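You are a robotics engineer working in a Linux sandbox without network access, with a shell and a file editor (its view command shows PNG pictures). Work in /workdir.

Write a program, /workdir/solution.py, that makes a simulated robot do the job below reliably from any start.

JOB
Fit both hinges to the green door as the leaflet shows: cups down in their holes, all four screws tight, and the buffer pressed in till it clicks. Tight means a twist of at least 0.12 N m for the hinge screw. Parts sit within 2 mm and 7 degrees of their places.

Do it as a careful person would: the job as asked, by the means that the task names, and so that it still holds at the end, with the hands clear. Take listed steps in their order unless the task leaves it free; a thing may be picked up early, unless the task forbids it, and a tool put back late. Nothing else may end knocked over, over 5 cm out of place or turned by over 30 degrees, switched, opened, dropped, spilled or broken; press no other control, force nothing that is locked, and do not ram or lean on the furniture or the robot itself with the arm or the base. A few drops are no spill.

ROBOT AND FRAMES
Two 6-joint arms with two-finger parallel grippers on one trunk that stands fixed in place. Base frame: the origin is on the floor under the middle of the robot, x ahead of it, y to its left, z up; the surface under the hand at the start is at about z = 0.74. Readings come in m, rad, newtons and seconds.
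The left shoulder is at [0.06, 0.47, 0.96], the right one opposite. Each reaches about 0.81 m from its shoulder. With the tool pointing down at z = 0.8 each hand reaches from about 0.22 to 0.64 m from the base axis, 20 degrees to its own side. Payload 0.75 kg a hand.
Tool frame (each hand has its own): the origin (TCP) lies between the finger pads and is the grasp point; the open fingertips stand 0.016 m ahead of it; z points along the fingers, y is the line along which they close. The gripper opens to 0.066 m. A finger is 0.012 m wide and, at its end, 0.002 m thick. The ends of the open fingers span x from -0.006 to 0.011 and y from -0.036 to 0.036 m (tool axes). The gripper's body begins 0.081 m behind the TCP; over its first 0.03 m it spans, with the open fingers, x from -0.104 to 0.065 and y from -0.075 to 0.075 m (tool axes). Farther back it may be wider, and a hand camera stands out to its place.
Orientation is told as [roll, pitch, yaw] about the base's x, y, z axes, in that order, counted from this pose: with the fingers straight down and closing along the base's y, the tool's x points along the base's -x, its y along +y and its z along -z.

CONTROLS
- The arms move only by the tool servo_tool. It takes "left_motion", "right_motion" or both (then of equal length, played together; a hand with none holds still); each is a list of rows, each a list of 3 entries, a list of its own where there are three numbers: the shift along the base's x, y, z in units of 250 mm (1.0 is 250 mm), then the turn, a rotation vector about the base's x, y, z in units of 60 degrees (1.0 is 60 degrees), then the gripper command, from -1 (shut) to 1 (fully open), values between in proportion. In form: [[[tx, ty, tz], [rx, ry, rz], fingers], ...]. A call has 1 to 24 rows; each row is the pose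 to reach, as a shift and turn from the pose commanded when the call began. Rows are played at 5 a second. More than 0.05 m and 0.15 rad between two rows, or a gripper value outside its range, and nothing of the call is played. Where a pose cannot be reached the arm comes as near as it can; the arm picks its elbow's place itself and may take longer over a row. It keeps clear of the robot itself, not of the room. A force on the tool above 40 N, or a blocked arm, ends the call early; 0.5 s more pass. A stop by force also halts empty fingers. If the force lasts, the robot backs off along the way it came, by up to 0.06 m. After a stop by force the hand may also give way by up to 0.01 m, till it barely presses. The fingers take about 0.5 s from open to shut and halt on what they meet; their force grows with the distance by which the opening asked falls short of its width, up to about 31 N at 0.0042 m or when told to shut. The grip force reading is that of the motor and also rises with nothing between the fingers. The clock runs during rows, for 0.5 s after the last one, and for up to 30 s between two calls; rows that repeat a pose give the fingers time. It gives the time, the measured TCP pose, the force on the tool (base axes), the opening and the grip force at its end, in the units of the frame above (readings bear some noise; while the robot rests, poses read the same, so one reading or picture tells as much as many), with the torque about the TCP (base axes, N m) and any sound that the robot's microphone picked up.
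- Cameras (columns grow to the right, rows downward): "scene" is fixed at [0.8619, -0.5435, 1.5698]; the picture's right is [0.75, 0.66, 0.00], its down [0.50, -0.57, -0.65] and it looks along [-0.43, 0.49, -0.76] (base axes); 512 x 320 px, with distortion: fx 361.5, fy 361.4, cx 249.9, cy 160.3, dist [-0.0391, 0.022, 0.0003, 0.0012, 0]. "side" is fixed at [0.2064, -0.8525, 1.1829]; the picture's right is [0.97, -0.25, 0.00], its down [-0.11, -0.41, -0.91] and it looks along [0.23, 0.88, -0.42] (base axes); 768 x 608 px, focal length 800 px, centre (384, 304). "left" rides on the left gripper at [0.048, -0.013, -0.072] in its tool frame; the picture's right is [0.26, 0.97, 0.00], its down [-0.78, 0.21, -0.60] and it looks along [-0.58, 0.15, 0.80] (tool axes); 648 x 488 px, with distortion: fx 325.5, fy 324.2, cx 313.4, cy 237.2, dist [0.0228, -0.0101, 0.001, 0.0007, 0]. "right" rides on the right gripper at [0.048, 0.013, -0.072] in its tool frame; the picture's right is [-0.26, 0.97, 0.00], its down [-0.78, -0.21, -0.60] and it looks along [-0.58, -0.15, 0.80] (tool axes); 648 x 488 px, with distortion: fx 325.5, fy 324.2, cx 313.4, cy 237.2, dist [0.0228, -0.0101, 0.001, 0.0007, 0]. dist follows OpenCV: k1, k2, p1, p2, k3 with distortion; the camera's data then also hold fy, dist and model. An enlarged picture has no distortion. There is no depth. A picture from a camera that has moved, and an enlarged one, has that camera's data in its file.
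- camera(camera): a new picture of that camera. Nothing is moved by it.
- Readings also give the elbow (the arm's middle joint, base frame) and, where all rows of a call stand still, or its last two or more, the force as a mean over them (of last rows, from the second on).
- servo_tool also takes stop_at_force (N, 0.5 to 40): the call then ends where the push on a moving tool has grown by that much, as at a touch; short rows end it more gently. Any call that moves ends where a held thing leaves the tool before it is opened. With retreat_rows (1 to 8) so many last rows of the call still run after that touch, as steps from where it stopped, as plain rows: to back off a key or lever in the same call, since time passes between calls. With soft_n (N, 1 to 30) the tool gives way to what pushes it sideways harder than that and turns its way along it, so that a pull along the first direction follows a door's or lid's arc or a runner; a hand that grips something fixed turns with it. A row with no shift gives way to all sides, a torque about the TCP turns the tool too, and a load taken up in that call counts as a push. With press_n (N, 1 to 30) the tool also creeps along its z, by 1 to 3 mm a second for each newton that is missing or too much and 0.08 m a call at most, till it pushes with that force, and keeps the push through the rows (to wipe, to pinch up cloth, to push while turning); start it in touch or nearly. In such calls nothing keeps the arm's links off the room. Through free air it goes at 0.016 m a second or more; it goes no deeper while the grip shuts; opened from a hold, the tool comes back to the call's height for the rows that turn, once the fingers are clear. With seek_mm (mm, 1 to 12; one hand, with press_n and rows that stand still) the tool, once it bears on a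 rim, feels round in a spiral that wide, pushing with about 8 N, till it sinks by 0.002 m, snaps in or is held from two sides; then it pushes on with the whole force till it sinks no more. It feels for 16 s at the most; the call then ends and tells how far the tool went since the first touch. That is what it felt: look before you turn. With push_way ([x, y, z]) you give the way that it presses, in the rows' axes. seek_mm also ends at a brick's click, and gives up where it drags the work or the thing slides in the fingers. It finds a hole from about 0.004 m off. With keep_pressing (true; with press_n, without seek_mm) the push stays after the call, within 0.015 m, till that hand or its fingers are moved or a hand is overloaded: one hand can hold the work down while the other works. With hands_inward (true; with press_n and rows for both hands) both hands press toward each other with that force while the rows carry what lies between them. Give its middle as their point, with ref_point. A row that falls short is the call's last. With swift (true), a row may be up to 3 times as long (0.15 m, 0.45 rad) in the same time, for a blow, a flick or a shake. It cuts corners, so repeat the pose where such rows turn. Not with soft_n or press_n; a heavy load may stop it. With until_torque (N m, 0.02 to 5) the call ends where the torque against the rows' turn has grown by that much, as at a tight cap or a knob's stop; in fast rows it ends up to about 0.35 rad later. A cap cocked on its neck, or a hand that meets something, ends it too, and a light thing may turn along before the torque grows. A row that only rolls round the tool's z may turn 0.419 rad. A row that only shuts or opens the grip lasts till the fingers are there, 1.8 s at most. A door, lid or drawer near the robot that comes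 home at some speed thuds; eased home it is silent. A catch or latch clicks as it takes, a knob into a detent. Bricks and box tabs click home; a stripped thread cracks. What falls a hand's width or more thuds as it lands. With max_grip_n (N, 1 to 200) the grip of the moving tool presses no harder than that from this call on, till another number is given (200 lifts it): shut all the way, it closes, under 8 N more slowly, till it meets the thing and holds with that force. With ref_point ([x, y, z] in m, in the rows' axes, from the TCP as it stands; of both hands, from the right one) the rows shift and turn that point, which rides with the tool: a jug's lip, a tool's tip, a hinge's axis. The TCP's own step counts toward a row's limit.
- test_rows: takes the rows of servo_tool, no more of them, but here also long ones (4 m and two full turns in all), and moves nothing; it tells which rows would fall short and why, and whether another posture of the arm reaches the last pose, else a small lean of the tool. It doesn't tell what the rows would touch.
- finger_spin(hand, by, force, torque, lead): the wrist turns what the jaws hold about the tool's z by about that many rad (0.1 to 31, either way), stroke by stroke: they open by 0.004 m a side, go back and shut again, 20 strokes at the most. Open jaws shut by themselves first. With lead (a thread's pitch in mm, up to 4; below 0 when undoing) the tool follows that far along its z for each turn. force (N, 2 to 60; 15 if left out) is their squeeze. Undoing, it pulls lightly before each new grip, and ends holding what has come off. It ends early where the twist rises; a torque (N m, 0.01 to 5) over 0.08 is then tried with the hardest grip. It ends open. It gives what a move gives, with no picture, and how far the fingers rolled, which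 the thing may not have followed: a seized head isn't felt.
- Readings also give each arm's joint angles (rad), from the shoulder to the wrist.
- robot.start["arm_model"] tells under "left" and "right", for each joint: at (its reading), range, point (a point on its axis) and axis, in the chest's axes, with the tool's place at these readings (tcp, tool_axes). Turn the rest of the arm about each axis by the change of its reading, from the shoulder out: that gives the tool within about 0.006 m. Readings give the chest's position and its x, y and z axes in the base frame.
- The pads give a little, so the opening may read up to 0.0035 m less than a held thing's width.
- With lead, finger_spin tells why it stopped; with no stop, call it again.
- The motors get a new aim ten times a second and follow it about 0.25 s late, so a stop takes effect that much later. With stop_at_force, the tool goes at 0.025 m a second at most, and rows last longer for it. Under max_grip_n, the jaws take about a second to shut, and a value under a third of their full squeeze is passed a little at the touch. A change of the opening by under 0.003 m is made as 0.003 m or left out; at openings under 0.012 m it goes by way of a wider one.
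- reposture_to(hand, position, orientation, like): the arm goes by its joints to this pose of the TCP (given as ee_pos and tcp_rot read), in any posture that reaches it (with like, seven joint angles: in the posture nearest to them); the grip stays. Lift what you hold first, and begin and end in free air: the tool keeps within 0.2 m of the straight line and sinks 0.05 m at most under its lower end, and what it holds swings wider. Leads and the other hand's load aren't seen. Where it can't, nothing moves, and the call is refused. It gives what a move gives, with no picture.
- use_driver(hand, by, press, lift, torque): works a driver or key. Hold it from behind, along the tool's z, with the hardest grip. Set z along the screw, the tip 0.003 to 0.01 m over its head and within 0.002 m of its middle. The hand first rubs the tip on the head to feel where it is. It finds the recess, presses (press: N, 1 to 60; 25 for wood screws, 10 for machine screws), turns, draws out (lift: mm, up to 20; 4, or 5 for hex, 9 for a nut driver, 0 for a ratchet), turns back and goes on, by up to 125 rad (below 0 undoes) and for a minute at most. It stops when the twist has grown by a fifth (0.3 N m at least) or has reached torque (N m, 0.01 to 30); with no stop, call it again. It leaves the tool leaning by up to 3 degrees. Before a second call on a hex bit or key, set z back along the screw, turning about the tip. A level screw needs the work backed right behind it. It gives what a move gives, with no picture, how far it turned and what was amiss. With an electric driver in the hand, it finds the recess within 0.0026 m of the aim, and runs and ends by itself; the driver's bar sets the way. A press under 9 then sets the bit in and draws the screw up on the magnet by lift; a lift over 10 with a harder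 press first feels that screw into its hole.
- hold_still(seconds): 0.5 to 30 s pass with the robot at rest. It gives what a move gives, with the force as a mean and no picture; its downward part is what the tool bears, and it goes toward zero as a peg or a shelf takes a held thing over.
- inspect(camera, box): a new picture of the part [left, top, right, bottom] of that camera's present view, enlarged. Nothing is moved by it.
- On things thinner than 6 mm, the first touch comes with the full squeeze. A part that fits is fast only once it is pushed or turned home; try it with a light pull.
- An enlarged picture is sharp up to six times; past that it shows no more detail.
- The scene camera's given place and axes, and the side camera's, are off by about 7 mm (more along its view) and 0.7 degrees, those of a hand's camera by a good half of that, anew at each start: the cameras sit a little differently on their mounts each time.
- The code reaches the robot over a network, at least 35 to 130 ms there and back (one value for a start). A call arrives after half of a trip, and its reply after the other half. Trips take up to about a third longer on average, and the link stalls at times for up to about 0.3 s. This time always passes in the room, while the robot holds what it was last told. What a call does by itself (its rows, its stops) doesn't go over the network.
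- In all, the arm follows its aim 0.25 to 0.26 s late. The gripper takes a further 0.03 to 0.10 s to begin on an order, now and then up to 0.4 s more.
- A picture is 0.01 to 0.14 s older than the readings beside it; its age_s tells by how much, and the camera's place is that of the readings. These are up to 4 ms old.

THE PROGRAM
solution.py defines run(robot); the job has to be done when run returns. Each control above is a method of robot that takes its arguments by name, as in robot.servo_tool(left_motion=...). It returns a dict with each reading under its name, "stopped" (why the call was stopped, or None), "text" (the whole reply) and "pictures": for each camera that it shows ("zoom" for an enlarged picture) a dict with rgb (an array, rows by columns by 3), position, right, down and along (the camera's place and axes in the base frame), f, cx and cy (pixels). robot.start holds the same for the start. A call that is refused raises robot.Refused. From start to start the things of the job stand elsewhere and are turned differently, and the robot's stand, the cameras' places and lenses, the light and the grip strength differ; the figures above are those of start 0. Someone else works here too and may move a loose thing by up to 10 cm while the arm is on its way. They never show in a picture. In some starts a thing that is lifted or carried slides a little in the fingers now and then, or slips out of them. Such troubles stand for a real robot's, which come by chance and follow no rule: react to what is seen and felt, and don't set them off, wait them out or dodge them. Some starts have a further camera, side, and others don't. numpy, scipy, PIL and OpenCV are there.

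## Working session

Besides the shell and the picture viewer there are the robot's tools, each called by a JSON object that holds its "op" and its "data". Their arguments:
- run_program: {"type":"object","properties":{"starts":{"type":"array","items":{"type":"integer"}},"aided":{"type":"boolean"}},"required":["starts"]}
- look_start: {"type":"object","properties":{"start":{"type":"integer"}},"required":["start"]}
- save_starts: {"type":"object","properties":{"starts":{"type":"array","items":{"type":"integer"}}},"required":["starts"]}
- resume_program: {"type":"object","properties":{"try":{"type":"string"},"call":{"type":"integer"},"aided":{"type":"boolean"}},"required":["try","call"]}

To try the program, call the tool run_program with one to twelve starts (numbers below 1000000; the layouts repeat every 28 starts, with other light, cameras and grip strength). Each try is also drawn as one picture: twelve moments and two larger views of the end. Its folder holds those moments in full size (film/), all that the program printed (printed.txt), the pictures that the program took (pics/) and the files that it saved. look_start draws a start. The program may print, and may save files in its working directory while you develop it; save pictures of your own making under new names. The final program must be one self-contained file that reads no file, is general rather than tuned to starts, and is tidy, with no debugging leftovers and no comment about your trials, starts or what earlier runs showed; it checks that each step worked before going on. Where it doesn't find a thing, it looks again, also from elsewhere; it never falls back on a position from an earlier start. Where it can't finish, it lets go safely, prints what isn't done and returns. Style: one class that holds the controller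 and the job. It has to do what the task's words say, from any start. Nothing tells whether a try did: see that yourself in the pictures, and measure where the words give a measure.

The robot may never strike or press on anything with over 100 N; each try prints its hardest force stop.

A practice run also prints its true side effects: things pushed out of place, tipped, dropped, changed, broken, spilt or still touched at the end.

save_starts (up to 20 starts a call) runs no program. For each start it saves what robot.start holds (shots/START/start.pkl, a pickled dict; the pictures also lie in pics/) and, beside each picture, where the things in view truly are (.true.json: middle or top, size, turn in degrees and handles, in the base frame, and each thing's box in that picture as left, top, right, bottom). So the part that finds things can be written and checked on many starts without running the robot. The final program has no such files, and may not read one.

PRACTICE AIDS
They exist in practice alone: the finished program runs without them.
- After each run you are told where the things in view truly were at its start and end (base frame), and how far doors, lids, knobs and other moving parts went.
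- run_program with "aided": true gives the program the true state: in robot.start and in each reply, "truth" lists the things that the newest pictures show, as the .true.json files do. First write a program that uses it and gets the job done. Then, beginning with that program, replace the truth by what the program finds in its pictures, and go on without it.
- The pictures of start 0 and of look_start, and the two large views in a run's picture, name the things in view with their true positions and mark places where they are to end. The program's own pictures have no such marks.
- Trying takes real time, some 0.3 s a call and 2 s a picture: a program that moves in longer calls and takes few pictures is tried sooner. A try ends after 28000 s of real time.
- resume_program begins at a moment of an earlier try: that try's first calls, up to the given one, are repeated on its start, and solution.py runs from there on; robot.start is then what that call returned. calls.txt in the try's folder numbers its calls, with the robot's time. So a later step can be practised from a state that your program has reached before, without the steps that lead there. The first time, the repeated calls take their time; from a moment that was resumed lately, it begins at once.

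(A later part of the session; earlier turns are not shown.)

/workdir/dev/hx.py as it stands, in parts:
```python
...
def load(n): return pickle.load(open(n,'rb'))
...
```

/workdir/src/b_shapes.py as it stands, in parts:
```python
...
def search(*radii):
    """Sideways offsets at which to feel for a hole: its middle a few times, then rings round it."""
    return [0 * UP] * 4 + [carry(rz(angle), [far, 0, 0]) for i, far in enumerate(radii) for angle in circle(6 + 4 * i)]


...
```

View /workdir/tmp/a.png

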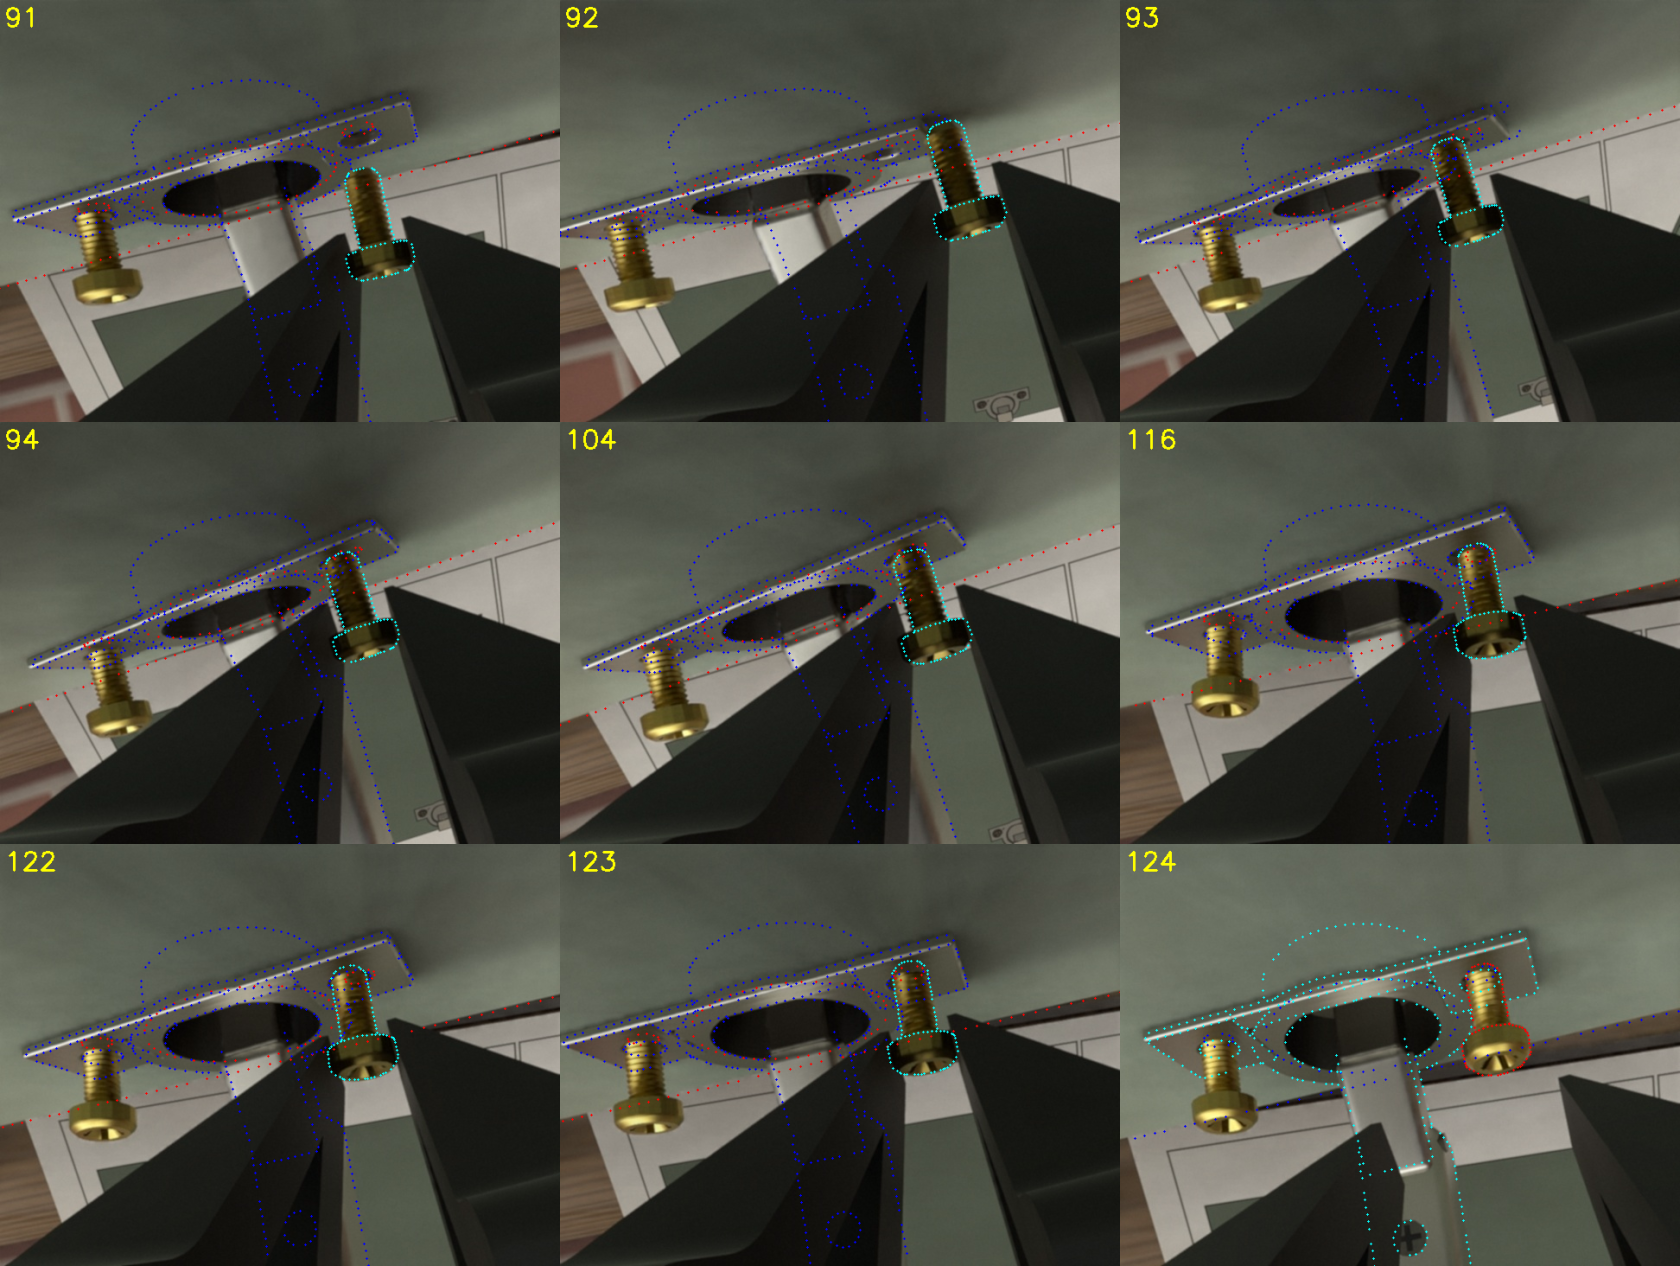

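```bash
cd /workdir; cat > tmp/q8.py <<'E'
import sys,re,glob,pickle,numpy as np
sys.path.insert(0,'dev'); import sol
# per action at the hole: truth change of door and hinges, truth of screw
def tr(d,i):
    T=pickle.load(open(d+'/p%03d.pkl'%i,'rb')).truth
    door=[t for t in T if t['name']=='wall unit door']; H=sorted([t for t in T if t['name']=='concealed hinge' and abs(t['centre'][2]-.789)<.003],key=lambda t:t['centre'][1])
    return door,H
for d in sys.argv[1:]:
    L=[re.sub(r'\s+',' ',l).strip() for l in open(d+'/log.txt')]; on=False; last=None; acts=[]
    for l in L:
        if 'grip ' in l and 'FAIL' not in l: on='grip screw' in l and 'fine' in l; last=None; acts=[]; z=re.search(r'z \[(.*?)\]',l).group(1).split()[0]; side=l.split()[3][0]
        if not on: continue
        if ' hold ' in l: m=re.findall(r'\[(.*?)\]',l); h=np.array([float(m[0].split()[1]),*map(float,m[1].split()[::2])]); pi=int(l.split()[-1])
        if ' dab ' in l and 'deep 0.001' in l: acts.append('dab')
        if ' bear ' in l or 'press_on' in l: acts.append('on')
        if 'shove' in l: acts.append('shove')
        if ' tip ' in l:
            door,H=tr(d,pi); t=eval(l[l.index('(['):]) if '([' in l else None
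            if last is not None and acts and door and last[1]:
                dd=np.array(door[0]['centre'][:2])-last[1][0]['centre'][:2]
                dh=[(round((a['centre'][0]-b['centre'][0])*1e3),round((a['centre'][1]-b['centre'][1])*1e3),round(a['yaw']-b['yaw'])) for a in H for b in last[2] if abs(a['centre'][1]-b['centre'][1])<.03]
                s=-(h-last[0])[1:]@[.88,.47]
                if abs(dd).max()>.0015 or s>.7 or abs(h[0]-last[0][0])>5 or any(max(abs(a),abs(b))>1 or abs(c)>2 for a,b,c in dh) or t and t[0][2]<.7675:
                    print(d[5:8],d[14:],l.split()[0],side,z,acts[-1],'s%.1f p%.0f'%(s,h[0]-last[0][0]),'from',last[3],'to',l.split('tip')[1].split('(')[0].strip(),t and (t[0][2],t[1]),'D',(dd*1e3).round(),dh)
            last=h,door,H,l.split('tip')[1].split('(')[0].strip(); acts=[]
E
python3 tmp/q8.py runs/046* runs/049* runs/05* | cut -c1-170
```

```text
046 12 208 l 0.53 on s0.2 p1 from [ 0.2 -0.5 2.5] to [-0. -0.1 0. ] (0.767, 2) D [ 0. -1.] [(0, 0, 0), (0, 0, 0)]
046 12 259 l 0.53 dab s0.4 p1 from [ 1.4 -0.4 7.4] to [-0.4 -0. -0.4] (0.766, 0) D [1. 0.] [(1, 1, -1), (1, 1, 0)]
046 12 285 r 0.6 dab s-0.3 p-11 from [ 0.7 -0.4 6.5] to [1.1 0.2 0.1] (0.766, 0) D [0. 0.] [(1, 0, 1), (0, 1, 0)]
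046 12 311 r 0.79 dab s0.9 p-2 from [0.6 0.3 8. ] to [3. 0.7 1.9] (0.769, 8) D [-1.  1.] [(-1, 0, 0), (0, -1, 0)]
046 12 313 r 0.79 dab s1.6 p-25 from [3. 0.7 1.9] to [6.8 2. 2.3] (0.768, 26) D [ 0. -1.] [(-1, -1, 1), (0, 0, 0)]
046 12 348 r 0.67 dab s0.2 p0 from [ 0.5 -1. 6.5] to [ 0.8 0. -0.8] (0.766, 0) D [-1.  0.] [(-1, -1, -1), (-1, -1, 0)]
046 31 250 l 0.6 dab s0.0 p1 from [0.5 0.5 6.1] to [ 1.4 0.3 -0. ] (0.767, 6) D [0. 0.] [(0, 0, 0), (0, 0, 0)]
046 31 304 l 0.53 dab s0.2 p-1 from [ 1.6 -0.8 6.8] to [ 0.6 -1.1 -1.3] (0.766, 0) D [0. 0.] [(0, 0, 0), (-1, 0, 0)]
046 31 354 r 0.53 dab s0.2 p1 from [1.4 0.1 8.1] to [-0. -1.4 1. ] (0.766, 14) D [0. 0.] [(0, 0, 0), (0, 0, 0)]
046 31 356 r 0.53 on s-0.3 p0 from [-0. -1.4 1. ] to [ 1. -0.6 0.3] (0.766, 18) D [0. 0.] [(0, 0, 0), (0, 0, 0)]
046 31 503 r 0.84 dab s-0.0 p-1 from [ 0.1 -1.3 7.1] to [ 2.2 0.8 -0.5] (0.767, 1) D [0. 0.] [(0, 0, -1), (0, 0, 0)]
046 4 218 l 0.53 dab s0.8 p0 from [-0.3 1.8 3.6] to [0.5 0.4 1.6] (0.768, 5) D [0. 0.] [(0, -1, 0), (1, -1, 0)]
046 4 220 l 0.53 on s-0.0 p-3 from [0.5 0.4 1.6] to [ 1.8 -1. -1.8] (0.766, 0) D [0. 0.] [(0, 0, 0), (0, 0, 1)]
046 4 277 l 0.79 dab s0.0 p1 from [ 0.3 -1.7 2.6] to [-1.5 1.1 -0.1] (0.766, 0) D [0. 0.] [(0, 0, 0), (0, 0, 0)]
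046 4 327 r 0.79 dab s3.2 p-4 from [ 0.8 -0.1 7.8] to [-2. 2.6 1.2] (0.768, 6) D [0. 1.] [(-1, 0, -3), (-1, 0, 0)]
046 4 329 r 0.79 dab s0.2 p1 from [-2. 2.6 1.2] to [-1.1 0.7 -1. ] (0.767, 4) D [-6.  1.] [(-8, 0, 17), (-3, -1, 0)]
046 4 347 r 0.79 shove s0.0 p0 from [ 5.5 -0.2 0.7] to [ 1.4 2.2 -1.4] (0.766, 0) D [-1. -2.] [(-2, -2, -10), (0, -2, -1)]
046 4 373 r 0.67 dab s0.4 p-0 from [1.6 0.5 5.8] to [-0.8 -0.2 -0.3] (0.766, 0) D [-1.  1.] [(0, 0, 0), (0, 0, 0)]
049 36 380 l 0.67 dab s0.1 p0 from [0. 0.1 8. ] to [ 0.2 -0.1 -0.5] (0.766, 0) D [0. 0.] [(0, 0, 0), (0, 0, 0)]
049 36 430 l 0.6 dab s0.1 p0 from [ 0.5 -0.7 7.4] to [ 0.1 -0.2 -0.6] (0.766, 0) D [-1.  0.] [(0, 0, 0), (-1, 0, 0)]
049 36 459 r 0.79 dab s0.4 p3 from [-0.7 0.2 6.4] to [ 1.1 -0.1 0.7] (0.767, 3) D [0. 0.] [(-1, -1, 0), (0, -1, 2)]
049 36 463 r 0.79 dab s0.1 p1 from [ 2.8 -0.5 1.1] to [ 0.9 -0.9 -1.6] (0.766, 0) D [-3. -1.] [(-3, -1, -1), (-1, -1, 0)]
049 36 489 r 0.84 dab s-0.3 p-10 from [2.6 1.1 1.1] to [2.7 1.1 1.1] (0.769, 1) D [0. 0.] [(0, 0, 0), (0, 0, 0)]
049 36 510 r 0.84 dab s0.1 p0 from [ 2.2 -0.7 0.2] to [-3.3 0.9 -1.1] (0.767, 4) D [0. 0.] [(0, 0, 0), (0, 0, 0)]
049 48 226 r 0.53 dab s0.3 p-2 from [0.2 0.4 6.1] to [ 1.2 0.7 -1.2] (0.766, 0) D [0. 0.] [(0, 0, 0), (0, 0, 0)]
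049 48 254 r 0.67 dab s0.2 p0 from [ 0.3 -0.2 7.7] to [ 1.5 0.6 -1. ] (0.766, 0) D [0. 0.] [(0, 0, 0), (-1, 0, 0)]
049 48 303 r 0.53 dab s0.4 p-0 from [0.7 2. 7.4] to [-0.1 1.1 -1.4] (0.766, 0) D [0. 0.] [(0, -1, 0), (0, 0, 0)]
049 48 328 r 0.6 dab s0.5 p-1 from [ 1. -1.3 5.5] to [ 2.1 -1.8 -1.9] (0.766, 0) D [0. 0.] [(-1, 1, 0), (0, 0, 0)]
050 28 261 l 0.6 dab s-0.3 p-12 from [ 2. -0.8 8.4] to [ 3.5 -1.7 -1. ] (0.766, 0) D [0. 1.] [(0, 0, 0), (0, 1, 0)]
050 28 268 l 0.6 dab s-0.1 p0 from [ 0.5 -0.7 -1.2] to [ 0.6 -0.6 -1.2] (0.766, 0) D [0. 0.] [(0, 0, 0), (0, 0, 0)]
050 28 295 l 0.53 dab s0.3 p-0 from [ 3.9 -2.1 2.6] to [-1.4 -0. -0. ] (0.766, 0) D [0. 0.] [(0, 0, 1), (1, -1, 1)]
050 28 328 r 0.79 on s0.0 p-0 from [0.8 0.7 1.3] to [-0.6 1.1 -0.6] (0.767, 2) D [0. 0.] [(0, -1, -4), (0, 0, 0)]
050 33 197 l 0.53 dab s-0.0 p-0 from [-0.1 1.3 7.4] to [0.7 0.3 0.2] (0.767, 2) D [0. 0.] [(1, 0, -1), (1, 0, 0)]
050 33 262 l 0.79 dab s-0.0 p0 from [-1.8 1.1 6.4] to [-0.4 0.2 -0.4] (0.766, 0) D [1. 0.] [(0, 0, 0), (0, 0, 0)]
050 33 358 r 0.6 dab s-0.0 p-0 from [2.2 2.4 6.3] to [ 0.7 2.1 -1.3] (0.766, 5) D [0. 0.] [(-1, -1, -1), (0, 0, 0)]
050 33 383 r 0.53 dab s-0.0 p0 from [2.2 1.2 7.9] to [1.3 0.6 0.9] (0.767, 5) D [0. 0.] [(1, 0, 0), (0, 0, 0)]
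050 33 385 r 0.53 on s0.0 p0 from [1.3 0.6 0.9] to [0.8 0.4 1.1] (0.767, 5) D [0. 0.] [(0, 0, 0), (0, 0, 0)]
050 33 389 r 0.53 dab s1.5 p-2 from [3.6 2.4 3. ] to [ 2. -0.2 2.8] (0.769, 3) D [0. 0.] [(-1, 0, 3), (0, 0, 0)]
050 33 391 r 0.53 on s3.4 p-1 from [ 2. -0.2 2.8] to [-1.3 -0.1 1.5] (0.768, 2) D [0. 2.] [(1, 3, 1), (0, 2, 0)]
050 33 393 r 0.53 dab s0.0 p-1 from [-1.3 -0.1 1.5] to [-0.6 -0.2 -0.5] (0.766, 0) D [0. 0.] [(0, 0, 0), (0, -1, 0)]
050 34 229 l 0.6 dab s2.0 p0 from [ 0.1 -1.5 7.3] to [-2.5 -1.5 1.5] (0.769, 2) D [2. 0.] [(0, -1, 0), (3, -2, -5)]
050 35 204 l 0.53 dab s0.4 p-2 from [0.9 0.9 7.4] to [ 0.4 -0.1 -0.8] (0.766, 0) D [0. 0.] [(0, 0, 0), (-1, 0, -1)]
050 35 253 l 0.53 dab s0.1 p-1 from [-1.6 -0.2 6.8] to [ 0.1 -0.2 -0.2] (0.766, 0) D [0. 0.] [(0, 0, 0), (0, 0, 0)]
050 35 281 r 0.53 dab s0.2 p-0 from [0.2 0.5 7.3] to [-0.1 -0.7 -0.3] (0.766, 0) D [0. 0.] [(0, 0, -1), (1, 0, 1)]
050 35 309 r 0.67 dab s-0.1 p-0 from [0.1 0.5 6.6] to [ 1.8 0.4 -1.3] (0.766, 0) D [0. 0.] [(0, 0, 0), (0, 0, 0)]
051 38 378 l 0.53 dab s0.0 p-3 from [2.1 1.6 3. ] to [ 0.8 -5.1 1.9] (0.769, 8) D [0. 2.] [(1, 3, -4), (-1, 3, 0)]
051 38 390 l 0.53 dab s0.2 p-2 from [1.9 1.8 1.9] to [ 0.6 -0.7 -0.8] (0.766, 0) D [-1.  1.] [(0, 1, 0), (-1, 1, -1)]
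051 38 443 l 0.53 dab s0.4 p-2 from [ 1.9 -2.6 2.8] to [-2.8 1.6 2. ] (0.769, 10) D [1. 0.] [(0, -1, 0), (1, -2, 0)]
051 38 445 l 0.53 dab s-0.2 p-1 from [-2.8 1.6 2. ] to [0.3 0.8 0.9] (0.767, 6) D [0. 0.] [(0, 0, 0), (0, 1, -1)]
051 38 447 l 0.53 on s0.0 p-2 from [0.3 0.8 0.9] to [ 0.5 0. -0. ] (0.766, 6) D [0. 0.] [(0, 0, 0), (0, 0, 0)]
051 39 234 l 0.67 dab s0.0 p-0 from [-0.6 0.1 5.6] to [ 2.3 -2.6 1.5] (0.769, 5) D [0. 1.] [(0, 2, 0), (-1, 2, 2)]
051 39 236 l 0.67 dab s0.6 p-1 from [ 2.3 -2.6 1.5] to [ 2.7 0.2 -1.3] (0.766, 0) D [0. 0.] [(0, 0, 0), (0, 0, -1)]
051 39 315 l 0.53 dab s0.1 p-1 from [0.8 0. 6.8] to [ 1.7 -1.1 -1.6] (0.766, 0) D [0. 1.] [(0, 0, 0), (0, 0, 0)]
051 39 382 r 0.53 dab s0.2 p-2 from [ 0.6 -0.8 5.8] to [ 0.5 0.2 -0.4] (0.766, 0) D [0. 0.] [(0, 0, 0), (0, 0, 0)]
051 39 409 r 0.79 dab s1.5 p0 from [ 1.5 -1.4 6.4] to [-1.3 7.3 0.1] (0.768, 6) D [ 1. -4.] [(0, -5, 1), (2, -5, -4)]
051 39 411 r 0.79 dab s0.2 p-1 from [-1.3 7.3 0.1] to [ 2.7 -3.8 -0.2] (0.767, 3) D [0. 0.] [(0, 0, 5), (0, 0, 0)]
051 39 413 r 0.79 dab s0.1 p-1 from [ 2.7 -3.8 -0.2] to [-0.5 -1.4 0.4] (0.767, 2) D [0. 0.] [(-1, 1, 1), (0, 0, 0)]
051 39 444 r 0.79 dab s-0.6 p23 from [-1.9 -0.6 1.3] to [-4.6 -1.7 -0.3] (0.767, 2) D [0. 0.] [(0, 0, 1), (0, 0, 0)]
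051 39 476 r 0.67 dab s0.0 p0 from [-1.5 0. 7.5] to [-2.6 -0.6 0.4] (0.767, 0) D [0. 0.] [(0, 0, 0), (0, 0, 0)]
051 39 480 r 0.67 dab s0.0 p1 from [-0.7 -0. 1.7] to [-2.6 -1.9 0. ] (0.767, 1) D [0. 0.] [(0, 0, 0), (0, 0, 0)]
051 39 484 r 0.67 dab s0.0 p0 from [-1.7 0.3 1.7] to [-2. -1.8 0.3] (0.767, 2) D [0. 0.] [(0, 0, 0), (0, 0, 0)]
051 39 488 r 0.67 dab s-0.0 p0 from [-0.5 -0.7 1.6] to [-2. -1.6 -0.4] (0.767, 2) D [0. 0.] [(0, 0, 0), (0, 0, 0)]
051 39 490 r 0.67 shove s-0.0 p1 from [-2. -1.6 -0.4] to [ 0. 0.2 -1.1] (0.766, 0) D [-1.  0.] [(-2, -2, -6), (0, 0, 0)]
051 41 282 l 0.73 dab s0.7 p-1 from [ 1.1 -0. 7.4] to [-1.1 -4.8 1.9] (0.769, 11) D [1. 2.] [(2, 2, -1), (1, 3, 4)]
051 41 384 l 0.53 on s0.8 p0 from [-1.1 1.4 1.1] to [ 1.5 -1.8 1.8] (0.769, 4) D [-1.  1.] [(0, 0, 0), (-2, 2, -2)]
051 42 209 l 0.53 dab s0.0 p0 from [-0. 0.9 6.2] to [ 0.9 0.4 -1.1] (0.766, 0) D [0. 0.] [(0, 1, 0), (-1, 1, 0)]
051 42 263 l 0.53 dab s0.2 p-3 from [1.7 1.1 2.5] to [-0.4 -0. 0. ] (0.766, 0) D [0. 0.] [(0, 0, 0), (0, 1, 1)]
051 42 311 r 0.6 dab s-0.6 p-11 from [-0.2 -2.3 5.2] to [ 2.1 0.8 -0.5] (0.766, 0) D [0. 0.] [(0, -1, 0), (1, -1, 0)]
051 42 336 r 0.67 dab s0.4 p1 from [ 0.1 -2.6 6.2] to [ 1. 0.5 -1. ] (0.766, 0) D [0. 0.] [(0, 0, 1), (0, 0, 1)]
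```

```bash
cd /workdir && wc -l src/*.py
```

```text
   271 src/a_geometry.py
   244 src/b_shapes.py
   270 src/c_vision.py
   264 src/d_motion.py
   444 src/e_look.py
   243 src/f_handle.py
   429 src/g_job.py
  2165 total
```

```bash
cd /workdir && cat src/d_motion.py
```

```text
# ----------------------------------------------------------------------------------- the job

class Fitter:
    """Drives the two arms and does the job.  A step that fails raises RuntimeError."""

    def __init__(self, robot):
        self.robot, self.readings = robot, dict(robot.start)
        self.rng = np.random.default_rng(0)
        self.table = self.door = self.driver = self.block = self.unseen = None
        self.things, self.drawn = [], np.zeros(3)
        self.surveyed, self.heard = False, set()
        self.arms = [Record(name=name, side=side, bias=np.zeros(6), mount=np.eye(4), trim=np.zeros(6),
                            opening=OPEN, held=None, grip=None, stroke=None, parked=False, jolted=False, views=[], tint=None,
                            lens=robot.start["pictures"][name]) for name, side in SIDES.items()]
        for arm in self.arms:
            arm.command = forward(arm.side, self.motor_aim(arm, self.joints(arm)))

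    # ---- readings

    def call(self, control, **arguments):
        try:
            reply = getattr(self.robot, control)(**arguments)
        except self.robot.Refused as refusal:
            raise RuntimeError(f"{control} was refused: {refusal}") from refusal
        self.readings.update(reply)
        self.heard |= {sound for sound in ("click", "snap") if sound in reply["text"].partition("heard:")[2]}
        return reply

    def read_pose(self, arm):
        pose = shift(self.readings[arm.name + "_ee_pos"])
        pose[:3, :3] = Rotation.from_euler("xyz", self.readings[arm.name + "_tcp_rot"]).as_matrix()
        return pose @ DOWN

    def joints(self, arm):
        """True joint angles; the pose reading refines the coarser angle readings."""
        joints = np.delete(self.readings[arm.name + "_joint angles"], 2)
        weights = np.repeat([1e4, 2e3], 3)
        jac = jacobian(arm.side, joints) * weights[:, None]
        error = offset(forward(arm.side, joints), self.read_pose(arm)) * weights
        return joints + np.linalg.solve(jac.T @ jac + np.eye(6) / 0.002 ** 2, jac.T @ error) + arm.bias

    def tool(self, arm):
        return forward(arm.side, self.joints(arm))

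    def width(self, arm):
        return self.readings[arm.name + "_width"]

    # ---- moving

    def weight(self, arm, joints):
        return gravity(arm.side, joints, arm.held.kind.mass if arm.held else 0)

    def friction(self, arm, joints):
        """By how much each joint stays behind its aim."""
        return MM * (np.array([5, 2, 2.5, 3, 3, 4]) + [0, 1.6, 1.6, 0, 0, 0] * abs(self.weight(arm, joints)))

    def motor_aim(self, arm, joints):
        """What to ask of the soft joints so that they come to rest at these true angles."""
        return joints - arm.bias - GIVE * self.weight(arm, joints) + arm.trim

    def play(self, arm, aims):
        """Send motor aims, one a row, with rows put in where a step would be too long; returns whether all ran."""
        last, poses = nearest(arm.side, arm.command, self.joints(arm) - arm.bias), []
        for aim in aims:
            step = offset(forward(arm.side, last), forward(arm.side, aim))
            count = int(max(norm(step[:3]) / 0.04, norm(step[3:]) / 0.12)) + 1
            poses.extend(forward(arm.side, np.linspace(last, aim, count + 1)[1:]))
            last = aim
        return all(self.servo(arm, poses[first:first + 24]) for first in range(0, len(poses), 24))

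    def servo(self, arm, poses):
        """Command some poses and watch over the load; returns whether the arm could take them all."""
        steps = [offset(arm.command, pose) for pose in poses]
        rows = [[(s[:3] / 0.25).tolist(), (s[3:] / (60 * DEG)).tolist(), 2 * arm.opening / OPEN - 1] for s in steps]
        reply = self.call("servo_tool", **{arm.name + "_motion": rows})
        stopped, short = reply["stopped"], "out of reach" in reply["text"]
        arm.command, arm.jolted = poses[-1], arm.jolted or short or bool(stopped)
        if stopped:
            arm.command = self.read_pose(arm)
        elif short:
            arm.command = forward(arm.side, self.motor_aim(arm, self.joints(arm)))
        if arm.held and (self.width(arm) < 0.4 * arm.grip.width or "left the tool" in (stopped or "")):
            thing, arm.held = arm.held, None
            pose = self.tool(arm) @ arm.grip.hold
            thing.pose, thing.lost = shift(0, 0, -self.gap(thing.kind, pose)) @ pose, True
            raise RuntimeError(f"the {thing.kind.name} left the fingers")
        if stopped:
            raise RuntimeError(f"the {arm.name} arm was stopped: {stopped}")
        return not short

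    def fingers(self, arm, opening, rows=4):
        if opening != arm.opening:
            arm.opening = opening
            self.servo(arm, [arm.command] * rows)

    def follow(self, arm, path):
        arm.parked = False
        return self.play(arm, [self.motor_aim(arm, joints) for joints in [*path, path[-1]]])

    def line(self, arm, goal, step=0.015):
        """Move the tool in a straight line."""
        path, start = [self.joints(arm)], self.tool(arm)
        way = offset(start, goal)
        count = int(max(norm(way[:3]) / step, norm(way[3:]) / 0.06)) + 1
        for part in np.arange(1, count + 1) / count:
            pose = shift(start[:3, 3] + way[:3] * part) @ turn(way[3:] * part) @ shift(-start[:3, 3]) @ start
            path.append(nearest(arm.side, pose, path[-1]))
        if abs(np.diff(path, axis=0)).max() > 0.5 or path[-1][2] < ELBOW_SET + 0.1 or not self.follow(arm, path[1:]):
            raise RuntimeError(f"a straight move is out of the {arm.name} arm's reach")

    def obstacles(self, *but):
        things = [thing for thing in [self.door, self.unseen, *self.things] if thing
                  and not any(thing is other for other in (*but, *(arm.held for arm in self.arms)))]
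        return [(thing.pose @ pose, half) for thing in things for pose, half in thing.kind.boxes]

    def balls(self, arm):
        if not arm.held:
            return hand_balls(arm.opening)
        load = carry(arm.grip.hold, arm.held.kind.hull)
        return np.vstack([hand_balls(arm.grip.width), np.c_[load, np.zeros(len(load))]])

    def travel(self, arm, goal, opening=OPEN):
        """Go to a posture by a free path, with the other arm out of the way; empty fingers end so far open."""
        for other in self.arms:
            if other is not arm and goal is not PARKED:
                self.park(other)
        if not arm.held and opening < arm.opening:
            self.fingers(arm, opening)
        balls, boxes, arm.trim = self.balls(arm), self.obstacles(), np.zeros(6)

        def room(joints):
            return clearance(arm.side, joints, balls, boxes)

        for _ in range(4):
            corners = route(self.joints(arm), goal, room, self.rng)
            if corners is None:
                raise RuntimeError(f"the {arm.name} arm finds no free way")
            self.follow(arm, paced(arm.side, corners, balls, room))
            arrived = abs(self.joints(arm) - goal).max() < 0.15
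            if arm.jolted:
                self.take_aim(arm, goal if arrived else self.joints(arm))
            if arrived:
                return self.fingers(arm, arm.opening if arm.held else opening)
        raise RuntimeError(f"the {arm.name} arm does not reach its posture")

    def take_aim(self, arm, joints):
        """Command the posture that the arm has outright, so that its commanded pose is known again."""
        aim = self.motor_aim(arm, joints)
        pose = forward(arm.side, aim)
        with suppress(RuntimeError):
            reply = self.call("reposture_to", hand=arm.name, position=pose[:3, 3].tolist(), like=np.insert(aim, 2, 0).tolist(),
                              orientation=Rotation.from_matrix((pose @ DOWN)[:3, :3]).as_euler("xyz").tolist())
            arm.jolted = bool(reply["stopped"])
            arm.command = self.read_pose(arm) if arm.jolted else pose

    def park(self, arm):
        if not arm.parked:
            self.travel(arm, PARKED)
            arm.parked = True

    def dab(self, arm, goal, point, way=-UP, deep=0.0, gain=0.6):
        """Draw back a little and come at a pose afresh, then aim deeper if told to.

        Every joint arrives from the same side each time, so that its friction repeats, and
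        the arm's trim learns from the miss.  Returns by how much the tool's point missed.
        """
        joints = nearest(arm.side, goal, self.joints(arm))
        weights = np.repeat([1, 0.05], 3)
        jac = jacobian(arm.side, joints, point) * weights[:, None]
        cure = np.linalg.solve(jac.T @ jac + 0.012 ** 2 * np.eye(6), jac.T) * weights
        ahead = cure[:, :3] @ way
        friction = self.friction(arm, joints)
        sense = np.where(ahead > -0.15, 1, -1)
        aim = self.motor_aim(arm, joints) + sense * friction
        clear = aim - (0.006 if deep else 0.004) * ahead - 2 * sense * friction * (abs(ahead) > 0.15)
        back = aim - (0.006 if deep else 0.004) * ahead - sense * (2 * friction + 0.003)
        depths = np.r_[-0.004, -0.002, np.linspace(0, deep, 1 + int(np.ceil(deep / 0.003)))]
        self.play(arm, ([clear, clear] if deep else []) + [back, back] + [aim + ahead * depth for depth in depths])
        arm.stroke = aim + ahead * deep, ahead
        error = offset(self.tool(arm), goal, point)
        miss = -error[:3]
        if deep:
            error[:3] -= way * (error[:3] @ way)
        arm.trim = arm.trim + gain * cure @ error
        return miss

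    def press_on(self, arm, depth):
        """Go on from the end of the last dab, every joint in the sense that it had."""
        aim, ahead = arm.stroke
        self.play(arm, [aim + ahead * depth * part for part in (0.5, 1, 1)])

    def feel_level(self, arm, goal, point):
        """Dab the point at a bare place of known height, and correct the arm's calibration by where it stops."""
        height = self.dab(arm, goal, point, deep=0.004)[2]
        if abs(height) < 0.003:
            joints = self.joints(arm)
            arm.bias = arm.bias + nearest(arm.side, shift(0, 0, -height) @ self.tool(arm), joints) - joints

    def settle(self, arm, goal, point, way=-UP, tries=3):
        """Learn the arm's trim for a pose in free air; returns whether the arm gets there."""
        for gain in (1, 0.7, 0.5, 0.4)[:tries]:
            miss = norm(self.dab(arm, goal, point, way, gain=gain))
            if miss < 0.8 * MM:
                break
        return miss < 5 * MM

    def arrive(self, arm, goal, point, way, deep):
        """Dab at a pose until the point lands close to it; returns False if something is in the way."""
        blocked = 0
        for tried in range(6):
            miss = self.dab(arm, goal, point, way, deep)
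            blocked = (blocked + 1) * (miss @ way < -4.5 * MM)
            if blocked > 1 or not blocked and norm(miss - (deep > 0) * way * (miss @ way)) < (1.2 + tried / 4) * MM:
                break
        return not blocked

    def push(self, arm, goal, point, force, rows=3):
        """Hold a pose while the joints' give presses the point down with about this force."""
        joints = nearest(arm.side, goal, self.joints(arm))
        aim = self.motor_aim(arm, joints) - GIVE * jacobian(arm.side, joints, point)[2] * force
        last = nearest(arm.side, arm.command, joints - arm.bias)
        self.play(arm, [*np.linspace(last, aim, int(abs(aim - last).max() / 0.015) + 2)[1:]] + [aim] * rows)

    def bear_down(self, arm, goal, point, force, rows=3):
        """Push straight down in line with a pose, from the height that the point has; returns how far it sank."""
        before = carry(self.tool(arm), point)[2]
        self.push(arm, shift(0, 0, before - carry(goal, point)[2]) @ goal, point, force, rows)
        return before - carry(self.tool(arm), point)[2]

    def shove(self, arm, way):
        """Move the tool by a few mm without drawing back first."""
        joints = self.joints(arm)
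        step = nearest(arm.side, shift(way) @ self.tool(arm), joints) - joints
        aim = self.motor_aim(arm, joints + step)
        self.play(arm, [aim] + [aim + np.clip(step / 0.002, -1, 1) * self.friction(arm, joints)] * 3)

    def plough(self, arm, goal, point, way):
        """Move the tool's point along a way from a pose, aiming ever farther ahead while something holds it back."""
        along, lead = way / norm(way), 0 * UP
        for _ in range(int(norm(way) / 0.008) + 12):
            rest = way - offset(goal, self.tool(arm), point)[:3]
            if rest @ along < 0.002:
                break
            lead = lead + along * min(rest @ along, 0.008) + np.clip((rest - along * (rest @ along)) / 2, -0.003, 0.003)
            lead[2] = max(lead[2], -0.008)
            self.push(arm, shift(lead) @ goal, point, 0, rows=1)
        self.push(arm, shift(-0.004 * along) @ self.tool(arm), point, 0)

    def rise(self, arm, height):
        self.line(arm, shift(0, 0, height) @ self.tool(arm))

    def postures(self, arm, tools, balls, boxes, room=(0.003, 0.014)):
        """Best posture and its cost for each run of tool poses (last axis but two) in a stack."""
        joints, cost = inverse(arm.side, tools)
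        cost = cost.mean(-1) / 2 + cost[..., 0] / 2
        cost[abs(joints - joints[..., :1, :]).max((-1, -2)) > 0.7] = np.inf
        usable = np.isfinite(cost)
        if usable.any():
            space = np.hstack([clearance(arm.side, part, balls, boxes).min(-1)
                               for part in np.array_split(joints[usable], usable.sum() // 500 + 1)])
            cost[usable] += shortfall(space, room[1], room[0])
        cost += 0.06 * abs(joints[..., 0, :] - self.joints(arm)).sum(-1) + 0.08 * abs(joints[..., 0, 3])
        return np.where((cost[0] <= cost[1])[..., None, None], *joints), cost.min(0)
```

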